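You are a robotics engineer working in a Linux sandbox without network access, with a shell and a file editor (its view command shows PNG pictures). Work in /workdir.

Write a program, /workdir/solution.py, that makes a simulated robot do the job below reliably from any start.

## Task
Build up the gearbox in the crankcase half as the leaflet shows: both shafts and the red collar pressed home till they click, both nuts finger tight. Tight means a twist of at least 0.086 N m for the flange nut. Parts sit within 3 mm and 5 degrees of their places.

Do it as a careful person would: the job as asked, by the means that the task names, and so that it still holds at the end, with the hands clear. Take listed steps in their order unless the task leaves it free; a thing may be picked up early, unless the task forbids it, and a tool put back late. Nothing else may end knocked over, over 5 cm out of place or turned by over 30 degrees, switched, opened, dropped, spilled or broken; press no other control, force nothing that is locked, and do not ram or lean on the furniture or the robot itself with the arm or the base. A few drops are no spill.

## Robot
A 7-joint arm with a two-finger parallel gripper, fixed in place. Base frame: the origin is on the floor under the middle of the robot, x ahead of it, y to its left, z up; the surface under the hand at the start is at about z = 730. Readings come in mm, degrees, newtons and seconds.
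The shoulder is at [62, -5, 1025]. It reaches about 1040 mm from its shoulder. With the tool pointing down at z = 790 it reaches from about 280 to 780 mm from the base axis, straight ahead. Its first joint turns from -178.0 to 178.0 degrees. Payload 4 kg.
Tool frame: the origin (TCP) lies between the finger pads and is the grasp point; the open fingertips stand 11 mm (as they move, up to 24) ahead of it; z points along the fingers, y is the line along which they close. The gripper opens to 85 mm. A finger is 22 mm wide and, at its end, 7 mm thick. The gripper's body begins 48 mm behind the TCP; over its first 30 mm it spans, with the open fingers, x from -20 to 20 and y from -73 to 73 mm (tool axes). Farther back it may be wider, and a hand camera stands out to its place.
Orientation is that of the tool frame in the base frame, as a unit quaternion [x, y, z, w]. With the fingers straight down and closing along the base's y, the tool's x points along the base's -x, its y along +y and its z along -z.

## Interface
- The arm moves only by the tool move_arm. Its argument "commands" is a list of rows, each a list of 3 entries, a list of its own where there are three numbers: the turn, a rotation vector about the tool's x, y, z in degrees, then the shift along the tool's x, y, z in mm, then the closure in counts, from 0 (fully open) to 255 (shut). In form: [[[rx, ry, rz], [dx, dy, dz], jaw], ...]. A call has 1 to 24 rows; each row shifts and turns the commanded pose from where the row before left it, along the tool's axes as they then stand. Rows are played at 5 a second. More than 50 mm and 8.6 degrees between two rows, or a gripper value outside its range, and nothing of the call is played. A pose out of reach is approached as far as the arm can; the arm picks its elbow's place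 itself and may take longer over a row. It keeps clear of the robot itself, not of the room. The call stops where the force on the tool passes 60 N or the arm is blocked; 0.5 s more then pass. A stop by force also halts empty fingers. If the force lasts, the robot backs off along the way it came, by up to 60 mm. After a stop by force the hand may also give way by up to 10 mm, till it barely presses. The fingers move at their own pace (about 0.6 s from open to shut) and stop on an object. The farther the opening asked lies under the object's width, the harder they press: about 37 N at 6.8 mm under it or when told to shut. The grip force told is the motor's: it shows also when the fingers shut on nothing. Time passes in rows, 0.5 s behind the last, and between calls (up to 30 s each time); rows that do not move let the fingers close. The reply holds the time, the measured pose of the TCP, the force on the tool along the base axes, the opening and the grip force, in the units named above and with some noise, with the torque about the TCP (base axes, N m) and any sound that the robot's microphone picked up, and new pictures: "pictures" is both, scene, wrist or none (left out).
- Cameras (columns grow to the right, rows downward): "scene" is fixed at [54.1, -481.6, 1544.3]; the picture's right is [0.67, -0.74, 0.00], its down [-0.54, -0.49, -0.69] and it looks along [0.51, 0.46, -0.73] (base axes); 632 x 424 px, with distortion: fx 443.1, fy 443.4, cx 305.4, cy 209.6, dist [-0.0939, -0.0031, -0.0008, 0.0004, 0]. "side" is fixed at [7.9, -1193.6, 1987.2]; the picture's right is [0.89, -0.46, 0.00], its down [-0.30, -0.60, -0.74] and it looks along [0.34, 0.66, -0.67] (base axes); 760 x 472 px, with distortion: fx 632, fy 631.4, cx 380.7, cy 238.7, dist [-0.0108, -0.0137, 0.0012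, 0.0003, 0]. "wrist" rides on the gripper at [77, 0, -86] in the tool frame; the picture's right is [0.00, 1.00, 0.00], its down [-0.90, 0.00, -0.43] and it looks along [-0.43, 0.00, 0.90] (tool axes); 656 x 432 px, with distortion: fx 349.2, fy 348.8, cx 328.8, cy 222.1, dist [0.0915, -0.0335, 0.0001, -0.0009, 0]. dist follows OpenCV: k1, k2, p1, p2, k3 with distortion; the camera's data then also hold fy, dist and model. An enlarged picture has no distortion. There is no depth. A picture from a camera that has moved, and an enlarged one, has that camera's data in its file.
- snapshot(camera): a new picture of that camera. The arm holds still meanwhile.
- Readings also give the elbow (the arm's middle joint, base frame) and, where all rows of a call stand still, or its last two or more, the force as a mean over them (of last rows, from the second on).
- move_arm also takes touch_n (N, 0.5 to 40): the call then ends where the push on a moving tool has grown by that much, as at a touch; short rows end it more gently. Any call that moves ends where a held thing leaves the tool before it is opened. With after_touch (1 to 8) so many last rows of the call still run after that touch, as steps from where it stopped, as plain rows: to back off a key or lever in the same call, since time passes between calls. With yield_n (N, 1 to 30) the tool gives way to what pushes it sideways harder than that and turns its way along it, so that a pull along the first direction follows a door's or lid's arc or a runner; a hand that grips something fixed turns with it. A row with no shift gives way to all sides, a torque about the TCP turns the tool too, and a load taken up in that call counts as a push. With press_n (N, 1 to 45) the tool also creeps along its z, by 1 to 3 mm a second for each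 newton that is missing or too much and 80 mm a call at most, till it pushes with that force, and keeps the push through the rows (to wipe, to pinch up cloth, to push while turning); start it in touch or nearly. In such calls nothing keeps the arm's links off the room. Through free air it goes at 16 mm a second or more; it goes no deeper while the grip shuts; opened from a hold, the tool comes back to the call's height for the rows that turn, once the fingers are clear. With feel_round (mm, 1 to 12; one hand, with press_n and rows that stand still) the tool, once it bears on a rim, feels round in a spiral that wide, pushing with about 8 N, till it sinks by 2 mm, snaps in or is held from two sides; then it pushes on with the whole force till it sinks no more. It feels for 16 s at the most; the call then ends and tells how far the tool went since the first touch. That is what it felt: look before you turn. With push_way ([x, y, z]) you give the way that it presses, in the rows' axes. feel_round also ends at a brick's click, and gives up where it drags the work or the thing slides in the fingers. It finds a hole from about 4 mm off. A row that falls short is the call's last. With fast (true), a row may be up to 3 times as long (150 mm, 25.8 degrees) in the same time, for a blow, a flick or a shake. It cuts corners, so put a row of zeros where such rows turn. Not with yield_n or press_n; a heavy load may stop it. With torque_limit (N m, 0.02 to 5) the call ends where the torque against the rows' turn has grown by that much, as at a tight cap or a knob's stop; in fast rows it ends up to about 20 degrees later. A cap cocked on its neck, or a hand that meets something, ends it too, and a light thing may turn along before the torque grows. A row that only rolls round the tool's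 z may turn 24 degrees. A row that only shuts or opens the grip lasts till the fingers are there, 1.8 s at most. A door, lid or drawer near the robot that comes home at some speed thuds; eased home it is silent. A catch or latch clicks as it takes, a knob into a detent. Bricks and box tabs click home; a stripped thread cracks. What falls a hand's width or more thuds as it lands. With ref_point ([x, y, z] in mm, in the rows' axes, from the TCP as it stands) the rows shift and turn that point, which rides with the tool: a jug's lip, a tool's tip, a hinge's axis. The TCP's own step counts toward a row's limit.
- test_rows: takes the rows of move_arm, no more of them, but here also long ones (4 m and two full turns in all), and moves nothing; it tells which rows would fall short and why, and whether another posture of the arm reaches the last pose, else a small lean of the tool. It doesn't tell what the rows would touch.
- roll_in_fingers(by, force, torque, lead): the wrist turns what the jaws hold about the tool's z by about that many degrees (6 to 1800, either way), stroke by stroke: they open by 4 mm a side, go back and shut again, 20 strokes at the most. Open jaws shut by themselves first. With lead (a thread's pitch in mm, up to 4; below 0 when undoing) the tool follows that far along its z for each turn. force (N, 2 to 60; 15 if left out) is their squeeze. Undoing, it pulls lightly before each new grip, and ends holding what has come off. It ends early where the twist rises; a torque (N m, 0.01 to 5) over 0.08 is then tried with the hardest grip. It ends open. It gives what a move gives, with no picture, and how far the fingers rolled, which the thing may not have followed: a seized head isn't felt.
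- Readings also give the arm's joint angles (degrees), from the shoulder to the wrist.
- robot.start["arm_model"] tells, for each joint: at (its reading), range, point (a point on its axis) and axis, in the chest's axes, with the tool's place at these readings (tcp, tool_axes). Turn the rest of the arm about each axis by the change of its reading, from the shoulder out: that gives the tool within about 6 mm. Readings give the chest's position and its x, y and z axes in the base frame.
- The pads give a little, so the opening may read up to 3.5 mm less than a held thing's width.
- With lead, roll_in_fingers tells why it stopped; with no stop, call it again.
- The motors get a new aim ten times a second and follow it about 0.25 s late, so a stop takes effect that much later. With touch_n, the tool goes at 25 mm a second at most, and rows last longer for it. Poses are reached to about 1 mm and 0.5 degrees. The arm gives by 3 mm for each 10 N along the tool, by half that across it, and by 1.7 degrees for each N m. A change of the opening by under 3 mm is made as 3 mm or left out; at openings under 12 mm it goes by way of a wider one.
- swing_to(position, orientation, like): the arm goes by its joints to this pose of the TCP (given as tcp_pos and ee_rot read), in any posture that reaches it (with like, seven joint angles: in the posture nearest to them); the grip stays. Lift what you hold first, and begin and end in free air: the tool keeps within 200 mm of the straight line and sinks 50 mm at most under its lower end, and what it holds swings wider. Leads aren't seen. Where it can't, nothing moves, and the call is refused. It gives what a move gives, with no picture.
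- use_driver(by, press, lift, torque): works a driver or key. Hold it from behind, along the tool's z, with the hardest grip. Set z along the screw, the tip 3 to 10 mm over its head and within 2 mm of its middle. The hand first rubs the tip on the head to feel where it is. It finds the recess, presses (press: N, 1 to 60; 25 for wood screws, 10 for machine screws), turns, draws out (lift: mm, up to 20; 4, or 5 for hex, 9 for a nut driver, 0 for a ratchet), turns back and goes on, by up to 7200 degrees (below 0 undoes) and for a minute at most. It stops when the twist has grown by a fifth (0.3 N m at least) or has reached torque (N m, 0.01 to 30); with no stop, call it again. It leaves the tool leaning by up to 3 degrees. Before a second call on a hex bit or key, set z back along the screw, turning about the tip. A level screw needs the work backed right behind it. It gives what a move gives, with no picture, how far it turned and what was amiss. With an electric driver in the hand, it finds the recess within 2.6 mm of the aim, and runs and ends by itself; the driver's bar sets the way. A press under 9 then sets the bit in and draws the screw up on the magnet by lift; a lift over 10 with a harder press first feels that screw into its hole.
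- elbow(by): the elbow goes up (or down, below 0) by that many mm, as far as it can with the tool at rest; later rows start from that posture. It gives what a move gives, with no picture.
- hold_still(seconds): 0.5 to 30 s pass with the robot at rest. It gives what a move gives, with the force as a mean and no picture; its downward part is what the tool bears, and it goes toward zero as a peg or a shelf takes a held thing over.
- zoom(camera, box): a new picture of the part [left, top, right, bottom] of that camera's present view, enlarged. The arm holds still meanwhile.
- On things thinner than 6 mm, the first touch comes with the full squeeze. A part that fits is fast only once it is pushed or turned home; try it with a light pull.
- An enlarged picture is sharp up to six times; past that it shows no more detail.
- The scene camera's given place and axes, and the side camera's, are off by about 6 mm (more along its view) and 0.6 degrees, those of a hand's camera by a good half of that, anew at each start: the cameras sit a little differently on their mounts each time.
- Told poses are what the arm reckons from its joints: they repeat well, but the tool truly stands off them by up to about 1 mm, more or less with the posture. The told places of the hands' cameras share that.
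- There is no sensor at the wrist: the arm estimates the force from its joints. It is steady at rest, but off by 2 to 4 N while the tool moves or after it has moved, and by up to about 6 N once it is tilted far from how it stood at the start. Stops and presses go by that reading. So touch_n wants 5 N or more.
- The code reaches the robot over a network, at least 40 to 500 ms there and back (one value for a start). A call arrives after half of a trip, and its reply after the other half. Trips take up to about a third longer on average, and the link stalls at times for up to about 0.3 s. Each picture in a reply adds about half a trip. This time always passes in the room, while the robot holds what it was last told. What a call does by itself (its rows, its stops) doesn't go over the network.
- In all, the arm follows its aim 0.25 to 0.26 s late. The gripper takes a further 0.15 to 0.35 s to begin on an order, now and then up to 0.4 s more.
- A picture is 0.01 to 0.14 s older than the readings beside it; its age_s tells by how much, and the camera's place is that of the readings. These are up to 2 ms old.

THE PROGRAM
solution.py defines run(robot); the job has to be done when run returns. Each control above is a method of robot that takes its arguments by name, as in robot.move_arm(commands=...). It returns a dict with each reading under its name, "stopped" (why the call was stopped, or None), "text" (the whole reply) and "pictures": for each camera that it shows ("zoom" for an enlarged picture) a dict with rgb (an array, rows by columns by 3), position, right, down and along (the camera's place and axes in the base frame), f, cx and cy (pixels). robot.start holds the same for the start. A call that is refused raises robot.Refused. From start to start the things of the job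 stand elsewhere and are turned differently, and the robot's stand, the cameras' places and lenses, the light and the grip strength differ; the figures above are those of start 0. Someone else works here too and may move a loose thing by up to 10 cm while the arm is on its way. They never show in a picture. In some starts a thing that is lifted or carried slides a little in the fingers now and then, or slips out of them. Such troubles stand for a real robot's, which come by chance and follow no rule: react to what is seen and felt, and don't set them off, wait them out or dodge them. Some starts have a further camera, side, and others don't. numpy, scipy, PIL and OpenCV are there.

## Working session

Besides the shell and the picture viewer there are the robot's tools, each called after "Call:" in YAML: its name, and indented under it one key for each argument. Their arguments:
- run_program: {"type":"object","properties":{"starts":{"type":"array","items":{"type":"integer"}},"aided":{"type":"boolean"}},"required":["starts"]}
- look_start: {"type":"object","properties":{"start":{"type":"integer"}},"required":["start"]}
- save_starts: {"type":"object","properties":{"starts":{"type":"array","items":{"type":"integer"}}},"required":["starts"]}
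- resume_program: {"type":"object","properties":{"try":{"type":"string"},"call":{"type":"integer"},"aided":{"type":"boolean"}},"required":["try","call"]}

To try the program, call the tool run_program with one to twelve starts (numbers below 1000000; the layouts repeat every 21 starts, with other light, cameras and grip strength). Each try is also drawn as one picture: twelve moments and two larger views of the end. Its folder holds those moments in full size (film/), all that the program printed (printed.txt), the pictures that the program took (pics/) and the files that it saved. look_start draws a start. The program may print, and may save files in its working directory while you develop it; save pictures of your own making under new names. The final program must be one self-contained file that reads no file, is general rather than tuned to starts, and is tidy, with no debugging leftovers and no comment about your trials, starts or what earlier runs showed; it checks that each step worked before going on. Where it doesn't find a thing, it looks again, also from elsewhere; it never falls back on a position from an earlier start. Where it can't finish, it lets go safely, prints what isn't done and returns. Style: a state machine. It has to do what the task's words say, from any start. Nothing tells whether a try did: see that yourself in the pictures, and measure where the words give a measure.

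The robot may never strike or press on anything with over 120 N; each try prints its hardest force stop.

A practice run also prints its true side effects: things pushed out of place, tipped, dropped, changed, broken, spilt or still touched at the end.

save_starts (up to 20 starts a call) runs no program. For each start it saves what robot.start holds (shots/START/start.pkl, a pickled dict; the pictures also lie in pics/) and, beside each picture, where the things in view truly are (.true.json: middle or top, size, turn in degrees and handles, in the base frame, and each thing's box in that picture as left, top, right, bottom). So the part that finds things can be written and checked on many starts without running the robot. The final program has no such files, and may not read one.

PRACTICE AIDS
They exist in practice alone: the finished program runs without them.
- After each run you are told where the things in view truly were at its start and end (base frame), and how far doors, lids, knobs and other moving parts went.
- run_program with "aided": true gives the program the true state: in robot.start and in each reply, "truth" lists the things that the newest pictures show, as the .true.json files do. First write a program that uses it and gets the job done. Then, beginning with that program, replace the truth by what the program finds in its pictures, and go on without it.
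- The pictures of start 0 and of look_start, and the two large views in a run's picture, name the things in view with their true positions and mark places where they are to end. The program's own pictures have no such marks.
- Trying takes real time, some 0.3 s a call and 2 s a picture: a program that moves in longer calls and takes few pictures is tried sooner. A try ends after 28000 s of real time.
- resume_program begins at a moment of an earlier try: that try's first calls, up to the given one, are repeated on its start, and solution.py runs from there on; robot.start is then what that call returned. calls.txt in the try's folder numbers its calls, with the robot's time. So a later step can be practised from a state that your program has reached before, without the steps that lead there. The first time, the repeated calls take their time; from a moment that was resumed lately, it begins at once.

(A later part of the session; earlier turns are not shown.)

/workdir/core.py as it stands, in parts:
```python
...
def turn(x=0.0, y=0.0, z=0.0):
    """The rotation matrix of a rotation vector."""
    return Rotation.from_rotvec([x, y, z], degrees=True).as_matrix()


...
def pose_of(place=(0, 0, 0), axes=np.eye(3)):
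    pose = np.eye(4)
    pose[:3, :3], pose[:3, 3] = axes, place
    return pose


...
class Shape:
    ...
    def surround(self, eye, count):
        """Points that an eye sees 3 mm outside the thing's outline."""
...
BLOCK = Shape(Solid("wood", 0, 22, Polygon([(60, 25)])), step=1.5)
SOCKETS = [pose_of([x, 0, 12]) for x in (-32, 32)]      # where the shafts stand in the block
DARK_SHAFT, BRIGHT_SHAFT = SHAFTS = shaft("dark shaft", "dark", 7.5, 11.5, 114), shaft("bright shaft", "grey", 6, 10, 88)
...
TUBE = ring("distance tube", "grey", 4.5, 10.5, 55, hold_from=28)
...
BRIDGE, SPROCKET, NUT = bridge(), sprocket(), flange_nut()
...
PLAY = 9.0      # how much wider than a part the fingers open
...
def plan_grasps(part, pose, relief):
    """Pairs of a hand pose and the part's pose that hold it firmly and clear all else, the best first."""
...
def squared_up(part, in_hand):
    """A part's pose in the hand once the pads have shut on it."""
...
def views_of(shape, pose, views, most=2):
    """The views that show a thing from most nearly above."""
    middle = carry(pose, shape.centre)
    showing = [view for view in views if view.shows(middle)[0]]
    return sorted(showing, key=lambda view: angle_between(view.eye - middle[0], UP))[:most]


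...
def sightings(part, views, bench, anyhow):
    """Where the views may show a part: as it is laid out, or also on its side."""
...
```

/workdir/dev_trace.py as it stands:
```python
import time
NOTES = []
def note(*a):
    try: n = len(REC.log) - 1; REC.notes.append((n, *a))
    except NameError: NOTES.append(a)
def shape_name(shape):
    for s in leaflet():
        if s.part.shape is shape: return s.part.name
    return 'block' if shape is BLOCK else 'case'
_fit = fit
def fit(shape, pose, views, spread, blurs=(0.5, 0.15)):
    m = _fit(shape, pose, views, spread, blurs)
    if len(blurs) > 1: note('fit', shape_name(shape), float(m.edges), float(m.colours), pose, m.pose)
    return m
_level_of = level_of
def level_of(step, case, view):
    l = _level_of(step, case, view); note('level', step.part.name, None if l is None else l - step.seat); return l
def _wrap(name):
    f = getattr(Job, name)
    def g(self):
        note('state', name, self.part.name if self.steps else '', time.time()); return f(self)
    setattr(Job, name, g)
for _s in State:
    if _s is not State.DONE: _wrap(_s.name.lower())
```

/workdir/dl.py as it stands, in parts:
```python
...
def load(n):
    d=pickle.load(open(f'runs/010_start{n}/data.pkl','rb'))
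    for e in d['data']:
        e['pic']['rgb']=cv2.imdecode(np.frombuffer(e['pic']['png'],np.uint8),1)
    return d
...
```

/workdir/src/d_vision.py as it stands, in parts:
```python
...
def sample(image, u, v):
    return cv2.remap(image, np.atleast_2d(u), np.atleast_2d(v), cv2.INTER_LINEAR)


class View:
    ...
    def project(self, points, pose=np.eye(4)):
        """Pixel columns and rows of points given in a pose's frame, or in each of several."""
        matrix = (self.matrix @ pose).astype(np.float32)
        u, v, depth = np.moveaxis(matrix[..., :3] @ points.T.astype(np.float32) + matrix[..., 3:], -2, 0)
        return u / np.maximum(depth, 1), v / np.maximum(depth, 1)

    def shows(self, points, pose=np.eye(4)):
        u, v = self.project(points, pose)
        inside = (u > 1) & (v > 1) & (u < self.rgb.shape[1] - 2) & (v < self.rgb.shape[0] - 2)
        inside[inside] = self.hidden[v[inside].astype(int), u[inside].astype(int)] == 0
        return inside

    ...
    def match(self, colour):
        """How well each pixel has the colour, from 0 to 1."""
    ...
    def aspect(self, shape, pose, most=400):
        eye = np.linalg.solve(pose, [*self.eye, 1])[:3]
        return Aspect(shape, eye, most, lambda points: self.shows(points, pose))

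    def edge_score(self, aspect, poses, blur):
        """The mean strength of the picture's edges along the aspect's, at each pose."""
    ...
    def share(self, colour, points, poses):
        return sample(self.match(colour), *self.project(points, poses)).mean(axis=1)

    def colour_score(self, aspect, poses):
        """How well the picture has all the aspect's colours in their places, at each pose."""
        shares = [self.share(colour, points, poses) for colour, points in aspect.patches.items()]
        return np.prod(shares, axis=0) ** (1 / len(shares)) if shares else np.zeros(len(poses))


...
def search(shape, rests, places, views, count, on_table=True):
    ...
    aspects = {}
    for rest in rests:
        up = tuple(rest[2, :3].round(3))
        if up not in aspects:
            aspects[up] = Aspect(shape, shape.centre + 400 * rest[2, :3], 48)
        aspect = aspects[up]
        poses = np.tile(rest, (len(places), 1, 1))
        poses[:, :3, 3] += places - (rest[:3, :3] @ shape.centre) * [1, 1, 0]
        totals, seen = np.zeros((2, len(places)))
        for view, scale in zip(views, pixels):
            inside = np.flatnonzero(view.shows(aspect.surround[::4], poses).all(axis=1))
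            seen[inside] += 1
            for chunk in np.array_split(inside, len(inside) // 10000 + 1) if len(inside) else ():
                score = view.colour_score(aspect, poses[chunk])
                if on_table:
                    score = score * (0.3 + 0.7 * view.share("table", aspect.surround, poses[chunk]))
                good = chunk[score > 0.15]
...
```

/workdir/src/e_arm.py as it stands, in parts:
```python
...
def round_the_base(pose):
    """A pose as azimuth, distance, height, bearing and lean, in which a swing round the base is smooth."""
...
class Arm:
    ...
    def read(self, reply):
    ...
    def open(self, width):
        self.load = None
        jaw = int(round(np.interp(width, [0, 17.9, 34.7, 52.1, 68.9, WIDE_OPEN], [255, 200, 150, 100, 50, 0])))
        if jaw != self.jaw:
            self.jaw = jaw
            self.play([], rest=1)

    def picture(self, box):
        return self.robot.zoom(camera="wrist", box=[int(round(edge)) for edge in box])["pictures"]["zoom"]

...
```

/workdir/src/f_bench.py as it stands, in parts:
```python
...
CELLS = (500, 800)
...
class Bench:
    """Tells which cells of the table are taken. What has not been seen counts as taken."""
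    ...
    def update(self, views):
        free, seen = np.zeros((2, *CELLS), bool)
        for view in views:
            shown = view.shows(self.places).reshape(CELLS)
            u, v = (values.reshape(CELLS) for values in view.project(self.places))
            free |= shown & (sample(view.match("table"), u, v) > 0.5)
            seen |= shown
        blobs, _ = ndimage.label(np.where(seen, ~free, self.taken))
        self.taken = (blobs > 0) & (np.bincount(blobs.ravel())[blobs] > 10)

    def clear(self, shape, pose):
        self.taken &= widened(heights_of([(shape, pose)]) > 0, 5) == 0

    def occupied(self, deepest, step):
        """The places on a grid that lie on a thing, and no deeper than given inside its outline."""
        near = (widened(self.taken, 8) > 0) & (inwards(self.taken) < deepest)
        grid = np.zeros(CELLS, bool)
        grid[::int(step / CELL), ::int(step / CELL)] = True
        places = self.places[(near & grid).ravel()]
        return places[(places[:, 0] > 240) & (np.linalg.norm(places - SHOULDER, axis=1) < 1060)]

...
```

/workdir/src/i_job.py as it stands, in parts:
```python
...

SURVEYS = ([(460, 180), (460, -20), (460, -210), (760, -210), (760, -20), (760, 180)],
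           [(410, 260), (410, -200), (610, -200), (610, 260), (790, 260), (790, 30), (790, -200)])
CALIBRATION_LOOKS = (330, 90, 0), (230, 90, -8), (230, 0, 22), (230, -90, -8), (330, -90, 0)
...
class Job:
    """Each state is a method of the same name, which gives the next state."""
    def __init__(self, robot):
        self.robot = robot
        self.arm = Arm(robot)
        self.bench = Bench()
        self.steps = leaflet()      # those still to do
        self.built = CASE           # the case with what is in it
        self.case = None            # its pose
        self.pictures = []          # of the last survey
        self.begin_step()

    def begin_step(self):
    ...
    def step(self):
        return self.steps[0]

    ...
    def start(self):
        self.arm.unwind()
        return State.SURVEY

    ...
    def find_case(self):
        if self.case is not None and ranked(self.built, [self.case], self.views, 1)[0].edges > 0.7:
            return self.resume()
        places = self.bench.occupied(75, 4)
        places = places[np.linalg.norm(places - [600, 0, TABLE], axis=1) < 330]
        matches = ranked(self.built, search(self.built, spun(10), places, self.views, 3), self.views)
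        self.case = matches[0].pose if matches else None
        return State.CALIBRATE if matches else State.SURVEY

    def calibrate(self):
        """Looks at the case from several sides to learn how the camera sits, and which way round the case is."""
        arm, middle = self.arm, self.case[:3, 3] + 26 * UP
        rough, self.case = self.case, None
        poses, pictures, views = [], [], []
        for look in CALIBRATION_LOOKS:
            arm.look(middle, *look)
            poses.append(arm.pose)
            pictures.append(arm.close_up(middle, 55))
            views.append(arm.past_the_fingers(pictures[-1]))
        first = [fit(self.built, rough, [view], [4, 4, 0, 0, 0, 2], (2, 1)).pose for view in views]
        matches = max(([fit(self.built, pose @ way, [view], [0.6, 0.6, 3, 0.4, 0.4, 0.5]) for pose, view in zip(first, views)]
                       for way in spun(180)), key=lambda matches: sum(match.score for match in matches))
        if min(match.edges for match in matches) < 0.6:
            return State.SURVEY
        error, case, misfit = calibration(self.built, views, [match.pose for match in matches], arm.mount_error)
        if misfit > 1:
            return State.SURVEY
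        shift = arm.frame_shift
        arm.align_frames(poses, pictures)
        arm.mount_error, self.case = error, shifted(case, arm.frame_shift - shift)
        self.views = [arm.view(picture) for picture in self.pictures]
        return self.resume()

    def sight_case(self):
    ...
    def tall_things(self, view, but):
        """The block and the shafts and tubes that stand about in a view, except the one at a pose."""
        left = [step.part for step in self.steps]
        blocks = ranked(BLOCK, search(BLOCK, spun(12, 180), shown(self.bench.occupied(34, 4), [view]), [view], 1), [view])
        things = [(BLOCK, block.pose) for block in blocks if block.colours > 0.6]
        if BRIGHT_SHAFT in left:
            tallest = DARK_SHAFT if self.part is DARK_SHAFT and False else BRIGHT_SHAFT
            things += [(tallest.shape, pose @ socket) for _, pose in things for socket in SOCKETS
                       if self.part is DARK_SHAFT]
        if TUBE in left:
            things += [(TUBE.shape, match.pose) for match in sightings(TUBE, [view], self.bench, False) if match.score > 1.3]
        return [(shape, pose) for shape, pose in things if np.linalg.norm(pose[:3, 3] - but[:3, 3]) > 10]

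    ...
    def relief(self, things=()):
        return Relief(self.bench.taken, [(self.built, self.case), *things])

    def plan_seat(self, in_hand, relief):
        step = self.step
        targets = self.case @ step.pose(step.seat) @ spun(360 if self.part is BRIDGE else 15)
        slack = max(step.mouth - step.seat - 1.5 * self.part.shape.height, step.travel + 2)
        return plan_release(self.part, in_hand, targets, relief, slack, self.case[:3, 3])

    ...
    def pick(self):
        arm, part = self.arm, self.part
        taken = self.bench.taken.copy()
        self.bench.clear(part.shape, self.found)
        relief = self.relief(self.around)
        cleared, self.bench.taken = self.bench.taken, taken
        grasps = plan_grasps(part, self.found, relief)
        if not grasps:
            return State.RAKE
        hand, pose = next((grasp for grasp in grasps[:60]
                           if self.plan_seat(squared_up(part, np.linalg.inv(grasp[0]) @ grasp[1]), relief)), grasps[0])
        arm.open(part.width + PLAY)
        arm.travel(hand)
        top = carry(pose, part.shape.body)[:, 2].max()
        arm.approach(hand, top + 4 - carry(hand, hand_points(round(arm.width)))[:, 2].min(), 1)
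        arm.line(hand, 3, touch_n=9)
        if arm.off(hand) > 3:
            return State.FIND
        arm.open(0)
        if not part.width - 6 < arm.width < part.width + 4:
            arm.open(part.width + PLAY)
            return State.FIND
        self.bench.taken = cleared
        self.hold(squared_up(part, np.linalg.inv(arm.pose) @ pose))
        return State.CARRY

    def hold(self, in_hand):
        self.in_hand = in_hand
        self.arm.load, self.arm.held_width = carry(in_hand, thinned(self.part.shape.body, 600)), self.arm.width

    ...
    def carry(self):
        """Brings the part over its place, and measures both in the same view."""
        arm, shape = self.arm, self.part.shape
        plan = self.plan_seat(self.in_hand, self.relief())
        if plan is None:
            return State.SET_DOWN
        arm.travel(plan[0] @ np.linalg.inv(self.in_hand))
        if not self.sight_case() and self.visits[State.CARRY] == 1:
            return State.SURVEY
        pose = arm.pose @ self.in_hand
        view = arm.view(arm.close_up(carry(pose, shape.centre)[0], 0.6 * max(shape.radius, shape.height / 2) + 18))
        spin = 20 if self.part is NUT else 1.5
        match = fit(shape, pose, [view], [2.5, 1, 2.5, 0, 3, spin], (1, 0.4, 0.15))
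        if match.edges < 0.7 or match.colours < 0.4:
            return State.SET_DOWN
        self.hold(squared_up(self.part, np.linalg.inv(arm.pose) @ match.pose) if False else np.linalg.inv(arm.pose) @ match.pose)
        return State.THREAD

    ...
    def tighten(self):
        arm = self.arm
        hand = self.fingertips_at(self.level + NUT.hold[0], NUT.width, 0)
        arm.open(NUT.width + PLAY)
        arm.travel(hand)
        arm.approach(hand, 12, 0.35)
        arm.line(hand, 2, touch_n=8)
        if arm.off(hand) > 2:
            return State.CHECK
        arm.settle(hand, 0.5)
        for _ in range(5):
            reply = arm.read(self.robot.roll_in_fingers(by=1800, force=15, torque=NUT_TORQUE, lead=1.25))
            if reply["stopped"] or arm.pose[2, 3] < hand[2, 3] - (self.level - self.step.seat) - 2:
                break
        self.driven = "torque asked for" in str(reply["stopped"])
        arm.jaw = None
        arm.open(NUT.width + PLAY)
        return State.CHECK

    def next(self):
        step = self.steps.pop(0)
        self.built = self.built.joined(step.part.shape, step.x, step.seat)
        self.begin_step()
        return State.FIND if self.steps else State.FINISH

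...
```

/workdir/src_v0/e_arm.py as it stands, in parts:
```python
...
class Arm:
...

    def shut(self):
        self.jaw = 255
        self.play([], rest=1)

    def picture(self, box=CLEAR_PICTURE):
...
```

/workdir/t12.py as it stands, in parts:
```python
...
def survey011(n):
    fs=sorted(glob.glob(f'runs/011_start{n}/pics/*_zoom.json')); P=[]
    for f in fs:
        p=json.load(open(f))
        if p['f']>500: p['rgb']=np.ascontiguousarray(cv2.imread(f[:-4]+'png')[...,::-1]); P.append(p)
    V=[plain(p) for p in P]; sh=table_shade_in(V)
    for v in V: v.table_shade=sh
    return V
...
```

View /workdir/my/relief.png

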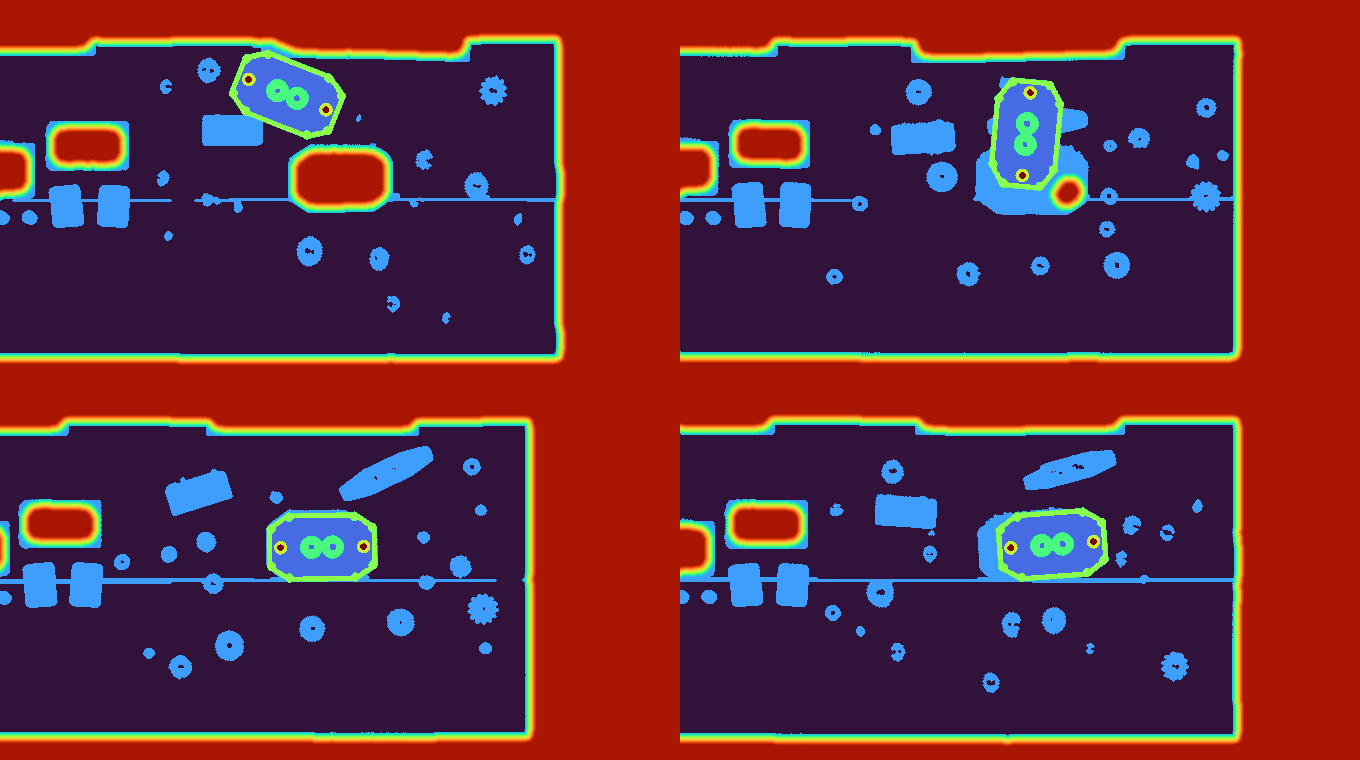

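```bash
cd /workdir; python3 - <<'EOF'
s=open('src/d_vision.py').read()
old=s[s.index("        totals, seen = np.zeros((2, len(places)))"):]
new='''        totals, weights = np.zeros((2, len(places)))
        for view, scale in zip(views, pixels):
            shares = view.shows(aspect.surround[::2], poses).mean(axis=1)
            weights += shares ** 6 * (shares > 0.6)
            for chunk in np.array_split(np.flatnonzero(shares > 0.6), len(places) // 10000 + 1):
                if not len(chunk):
                    continue
                score = view.colour_score(aspect, poses[chunk])
                if on_table:
                    score = score * (0.3 + 0.7 * view.share("table", aspect.surround, poses[chunk]))
                good = chunk[score > 0.15]
                if len(good):
                    totals[good] += shares[good] ** 5 * score[score > 0.15] * (0.5 + view.edge_score(aspect, poses[good], scale))
        totals /= np.maximum(weights, 1e-6)
        found += [(totals[index], poses[index]) for index in np.argsort(-totals)[:100 * count] if totals[index] > 0]
    best, apart = [], np.clip(shape.radius, 10, 25)
    for _, pose in sorted(found, key=lambda entry: -entry[0]):
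        if all(np.linalg.norm(carry(pose, shape.centre) - carry(other, shape.centre)) > apart for other in best):
            best.append(pose)
            if len(best) == count:
                break
    return best
'''
s=s.replace(old,new); open('src/d_vision.py','w').write(s)

s=open('src/f_bench.py').read()
old=s[s.index("        free, seen = np.zeros((2, *CELLS), bool)"):s.index("        self.taken = (blobs > 0)")]
new='''        free, seen = np.zeros((2, *CELLS))
        for view in views:
            shown = view.shows(self.places).reshape(CELLS)
            u, v = (values.reshape(CELLS) for values in view.project(self.places))
            free += shown & (sample(view.match("table"), u, v) > 0.5)
            seen += shown
        blobs, _ = ndimage.label(np.where(seen > 0, free < 0.45 * seen, self.taken))
'''
s=s.replace(old,new); open('src/f_bench.py','w').write(s)

s=open('src/i_job.py').read()
s=s.replace('''SURVEYS = ([(460, 180), (460, -20), (460, -210), (760, -210), (760, -20), (760, 180)],
           [(410, 260), (410, -200), (610, -200), (610, 260), (790, 260), (790, 30), (790, -200)])''','''SURVEYS = ([(450, 160), (450, -190), (620, -190), (620, 160), (790, 160), (790, -190)],
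           [(410, -210), (410, 250), (550, 250), (550, -210), (690, -210), (690, 250), (830, 250), (830, -150)])''')
s=s.replace('''        if BRIGHT_SHAFT in left:
            tallest = DARK_SHAFT if self.part is DARK_SHAFT and False else BRIGHT_SHAFT
            things += [(tallest.shape, pose @ socket) for _, pose in things for socket in SOCKETS
                       if self.part is DARK_SHAFT]
        if TUBE in left:
            things += [(TUBE.shape, match.pose) for match in sightings(TUBE, [view], self.bench, False) if match.score > 1.3]
        return [(shape, pose) for shape, pose in things if np.linalg.norm(pose[:3, 3] - but[:3, 3]) > 10]''','''        if self.part is DARK_SHAFT:
            things += [(BRIGHT_SHAFT.shape, pose @ socket) for _, pose in things for socket in SOCKETS]
        if any(step.part is TUBE for step in self.steps):
            things += [(TUBE.shape, match.pose) for match in sightings(TUBE, [view], self.bench, False) if match.score > 1.5]
        return [(shape, pose) for shape, pose in things
                if shape is BLOCK or np.linalg.norm(pose[:3, 3] - but[:3, 3]) > self.part.shape.radius]''')
s=s.replace("        left = [step.part for step in self.steps]\n","")
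s=s.replace("        arm.jaw = None\n        arm.open(NUT.width + PLAY)\n","")
s=s.replace("        arm.open(0)\n","        arm.shut()\n")
s=s.replace("self.hold(squared_up(self.part, np.linalg.inv(arm.pose) @ match.pose) if False else np.linalg.inv(arm.pose) @ match.pose)","self.hold(np.linalg.inv(arm.pose) @ match.pose)")
s=s.replace("        self.pictures = []          # of the last survey\n","        self.pictures = []          # of the last survey\n        self.views = []\n")
s=s.replace("        self.views = [arm.view(picture) for picture in self.pictures]\n","        self.views = [arm.view(picture) for picture in self.pictures]\n        self.bench.update(self.views)\n")
s=s.replace("places = self.bench.occupied(75, 4)","places = self.bench.occupied(120, 4)")
open('src/i_job.py','w').write(s)
s=open('src/e_arm.py').read()
s=s.replace("    def picture(self, box):","    def shut(self):\n        self.open(0)\n\n    def picture(self, box):")
open('src/e_arm.py','w').write(s)
EOF
python3 mk.py dev_trace.py dev_log.py; python3 t12.py 0 17 | cut -c1-900
cat > t13.py <<'EOF'
from rl import *
from t12 import *
V=survey011(5); B=Bench(); B.update(V)
class R: start=dict(pickle.load(open('shots/5/start.pkl','rb')))
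J=Job(R); J.bench=B; J.case=pose_of([645,33,730],turn(z=-89))
while J.steps:
    part=J.part; S=sightings(part,V,B,False); t=time.time()
    if S:
        pose=S[0].pose; tk=B.taken.copy(); B.clear(part.shape,pose); rel=J.relief(J.tall_things(views_of(part.shape,pose,V)[0],pose)); B.taken=tk
        G=plan_grasps(part,pose,rel)
        if G:
            h,p=G[0]; ih=squared_up(part,np.linalg.inv(h)@p); pl=J.plan_seat(ih,rel); hh=pl[0]@np.linalg.inv(ih) if pl else None
            print(part.name,pose[:3,3].round(),len(G),round_the_base(h).round(),'ih',ih[:3,3].round(1),'seat',None if pl is None else (round_the_base(hh).round()[2:],round(pl[1],1)),round(time.time()-t,1))
        else: print(part.name,pose[:3,3].round(),'no grasp')
    J.next()
EOF
python3 t13.py
```

```text
0 case 6172 [(array([618.,  -2.]), 90, np.float32(0.98), np.float32(0.92)), (array([627.,  38.]), -118, np.float32(0.56), np.float32(0.6))] 2.9
dark shaft 0.9 (1.5s); bright shaf 0.8 (1.1s); red bright  *2.0 0.9 0.9 (0.4s); red dark ge *1.8 (0.7s); yellow brig 1.3 1.1 (0.7s); yellow dark *1.6 *1.6 (0.6s); green brigh *1.6 0.9 (0.7s); green dark  *2.3 (0.5s); blue bright *2.4 1.3 1.0 (0.7s); blue dark g *2.1 1.3 1.3 (0.4s); distance tu *2.6 1.6 1.6 (0.3s); small space *1.9 1.8 1.7 (0.5s); large space 1.7 1.6 1.1 (0.4s); bearing bri *1.8 1.5 1.4 (3.1s); oil seal *1.9 1.8 1.7 (0.4s); flange nut 2.2 2.2 1.8 (0.3s); front sproc *2.0 1.4 0.9 (0.6s); red collar 2.2 1.2 1.1 (0.3s); 
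17 case 6686 [(array([639., -22.]), 75, np.float32(0.64), np.float32(0.75)), (array([654.,  16.]), -116, np.float32(0.54), np.float32(0.62))] 2.2
dark shaft 2.2 (1.4s); bright shaf  (1.2s); red bright  2.0 *1.4 0.9 (0.5s); red dark ge *2.3 0.8 (0.7s); yellow brig *1.5 (0.7s); yellow dark *2.2 (0.5s); green brigh *1.6 0.9 (0.7s); green dark  *2.2 (0.5s); blue bright *2.3 1.2 0.9 (0.7s); blue dark g *1.5 1.4 1.3 (0.4s); distance tu *2.4 *2.3 1.6 (0.4s); small space *1.9 1.7 1.7 (0.6s); large space *2.0 1.7 1.6 (0.3s); bearing bri *2.6 1.4 1.3 (3.1s); oil seal *2.2 1.7 1.5 (0.4s); flange nut 2.2 1.8 1.8 (0.4s); front sproc 1.0 0.9 (0.7s); red collar 2.2 2.1 1.4 (0.4s); 
dark shaft [761. 251. 742.] 752 [ 20. 738. 852.   6.   1. -14.] ih [-21.    0.  108.3] seat (array([856., -46., -10., -10.]), np.float64(0.0)) 0.3
bright shaft [742. 312. 742.] 756 [ 25. 744. 826.  -6.  -2. -14.] ih [-14.7   0.   83.1] seat (array([830., -50., -11.,  -9.]), np.float64(0.0)) 0.3
red ringed bright gear [ 573. -175.  730.] 680 [-19. 542. 755. -59.   0.   0.] ih [ 0.   0.  24.6] seat (array([787.,  86.,   0.,   0.]), np.float64(0.9)) 0.3
red ringed dark gear [447. 219. 730.] 1005 [  30.  445.  751. -108.    0.    0.] ih [ 0.   0.  20.6] seat (array([783.,  75.,   0.,   0.]), np.float64(30.9)) 0.2
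yellow ringed bright gear [656. 267. 730.] 1212 [ 24. 653. 754. -25.   0.   0.] ih [ 0.  0. 24.] seat (array([798.,  71.,   0.,   0.]), np.float64(0.0)) 0.3
yellow ringed dark gear [ 493. -124.  730.] 1111 [-16. 450. 751. -40.   0.   0.] ih [-0.   0.  21.5] seat (array([795.,  75.,   0.,   0.]), np.float64(18.0)) 0.2
green ringed bright gear [403. 317. 730.] 1237 [ 43. 467. 753. -54.   0.   0.] ih [ 0.  -0.  23.1] seat (array([809.,  71.,   0.,   0.]), np.float64(0.0)) 0.3
green ringed dark gear [405. 317. 730.] 1233 [ 43. 468. 752.  18.   0.   0.] ih [ 0.   0.  22.4] seat (array([808.,  75.,   0.,   0.]), np.float64(5.1)) 0.2
blue ringed bright gear [480.  55. 730.] 928 [   7.  423.  753. -104.   -7.    2.] ih [-7.9  0.  22.2] seat (array([821.,  55.,   6.,  -4.]), np.float64(0.0)) 0.2
blue ringed dark gear [570. 251. 730.] 620 [ 26. 569. 754.  58.   0.   0.] ih [ 0.   0.  23.7] seat (array([822.,  90.,   0.,   0.]), np.float64(0.0)) 0.2
distance tube [744. 126. 730.] 1038 [ 10. 695. 782. -25.   0.   0.] ih [ 0.  0. 52.] seat (array([818.,  80.,   0.,   0.]), np.float64(0.0)) 0.3
distance tube [744. 126. 730.] 1032 [ 10. 695. 782. -25.   0.   0.] ih [ 0.  0. 52.] seat (array([818., -84.,   0.,   0.]), np.float64(0.0)) 0.3
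small spacer [ 442. -293.  730.] 1124 [-37. 481. 756. -30.   0.   0.] ih [ 0.   0.  25.7] seat (array([836.,  71.,   0.,   0.]), np.float64(0.0)) 0.1
large spacer [631. 340. 730.] 1170 [ 31. 665. 755. -30.   0.   0.] ih [ 0.   0.  25.1] seat (array([835.,  75.,   0.,   0.]), np.float64(0.0)) 0.2
bearing bridge [790. -93. 730.] no grasp
oil seal [ 804. -263.  730.] 288 [-19. 788. 757.   6.   2. -21.] ih [-8.7  0.  25.7] seat (array([858., -75., -20.,  -5.]), np.float64(0.0)) 0.2
flange nut [432. 381. 730.] 1357 [ 46. 533. 758.   6.   0.   0.] ih [-0.  -0.  28.2] seat (array([859.,  65.,   0.,   0.]), np.float64(0.0)) 0.1
flange nut [432. 381. 730.] 1357 [ 46. 533. 758.   6.   0.   0.] ih [-0.  -0.  28.2] seat (array([859.,  -9.,   0.,   0.]), np.float64(0.0)) 0.1
front sprocket [ 520. -286.  730.] 1109 [-32. 541. 751.  28.   0.   0.] ih [ 0.   0.  20.9] seat (array([860.,  75.,   0.,   0.]), np.float64(0.0)) 0.2
red collar [616. 433. 730.] 586 [ 38. 705. 755. -32.   0.   0.] ih [-0.   0.  25.1] seat (array([874.,  75.,   0.,   0.]), np.float64(0.0)) 0.2
```

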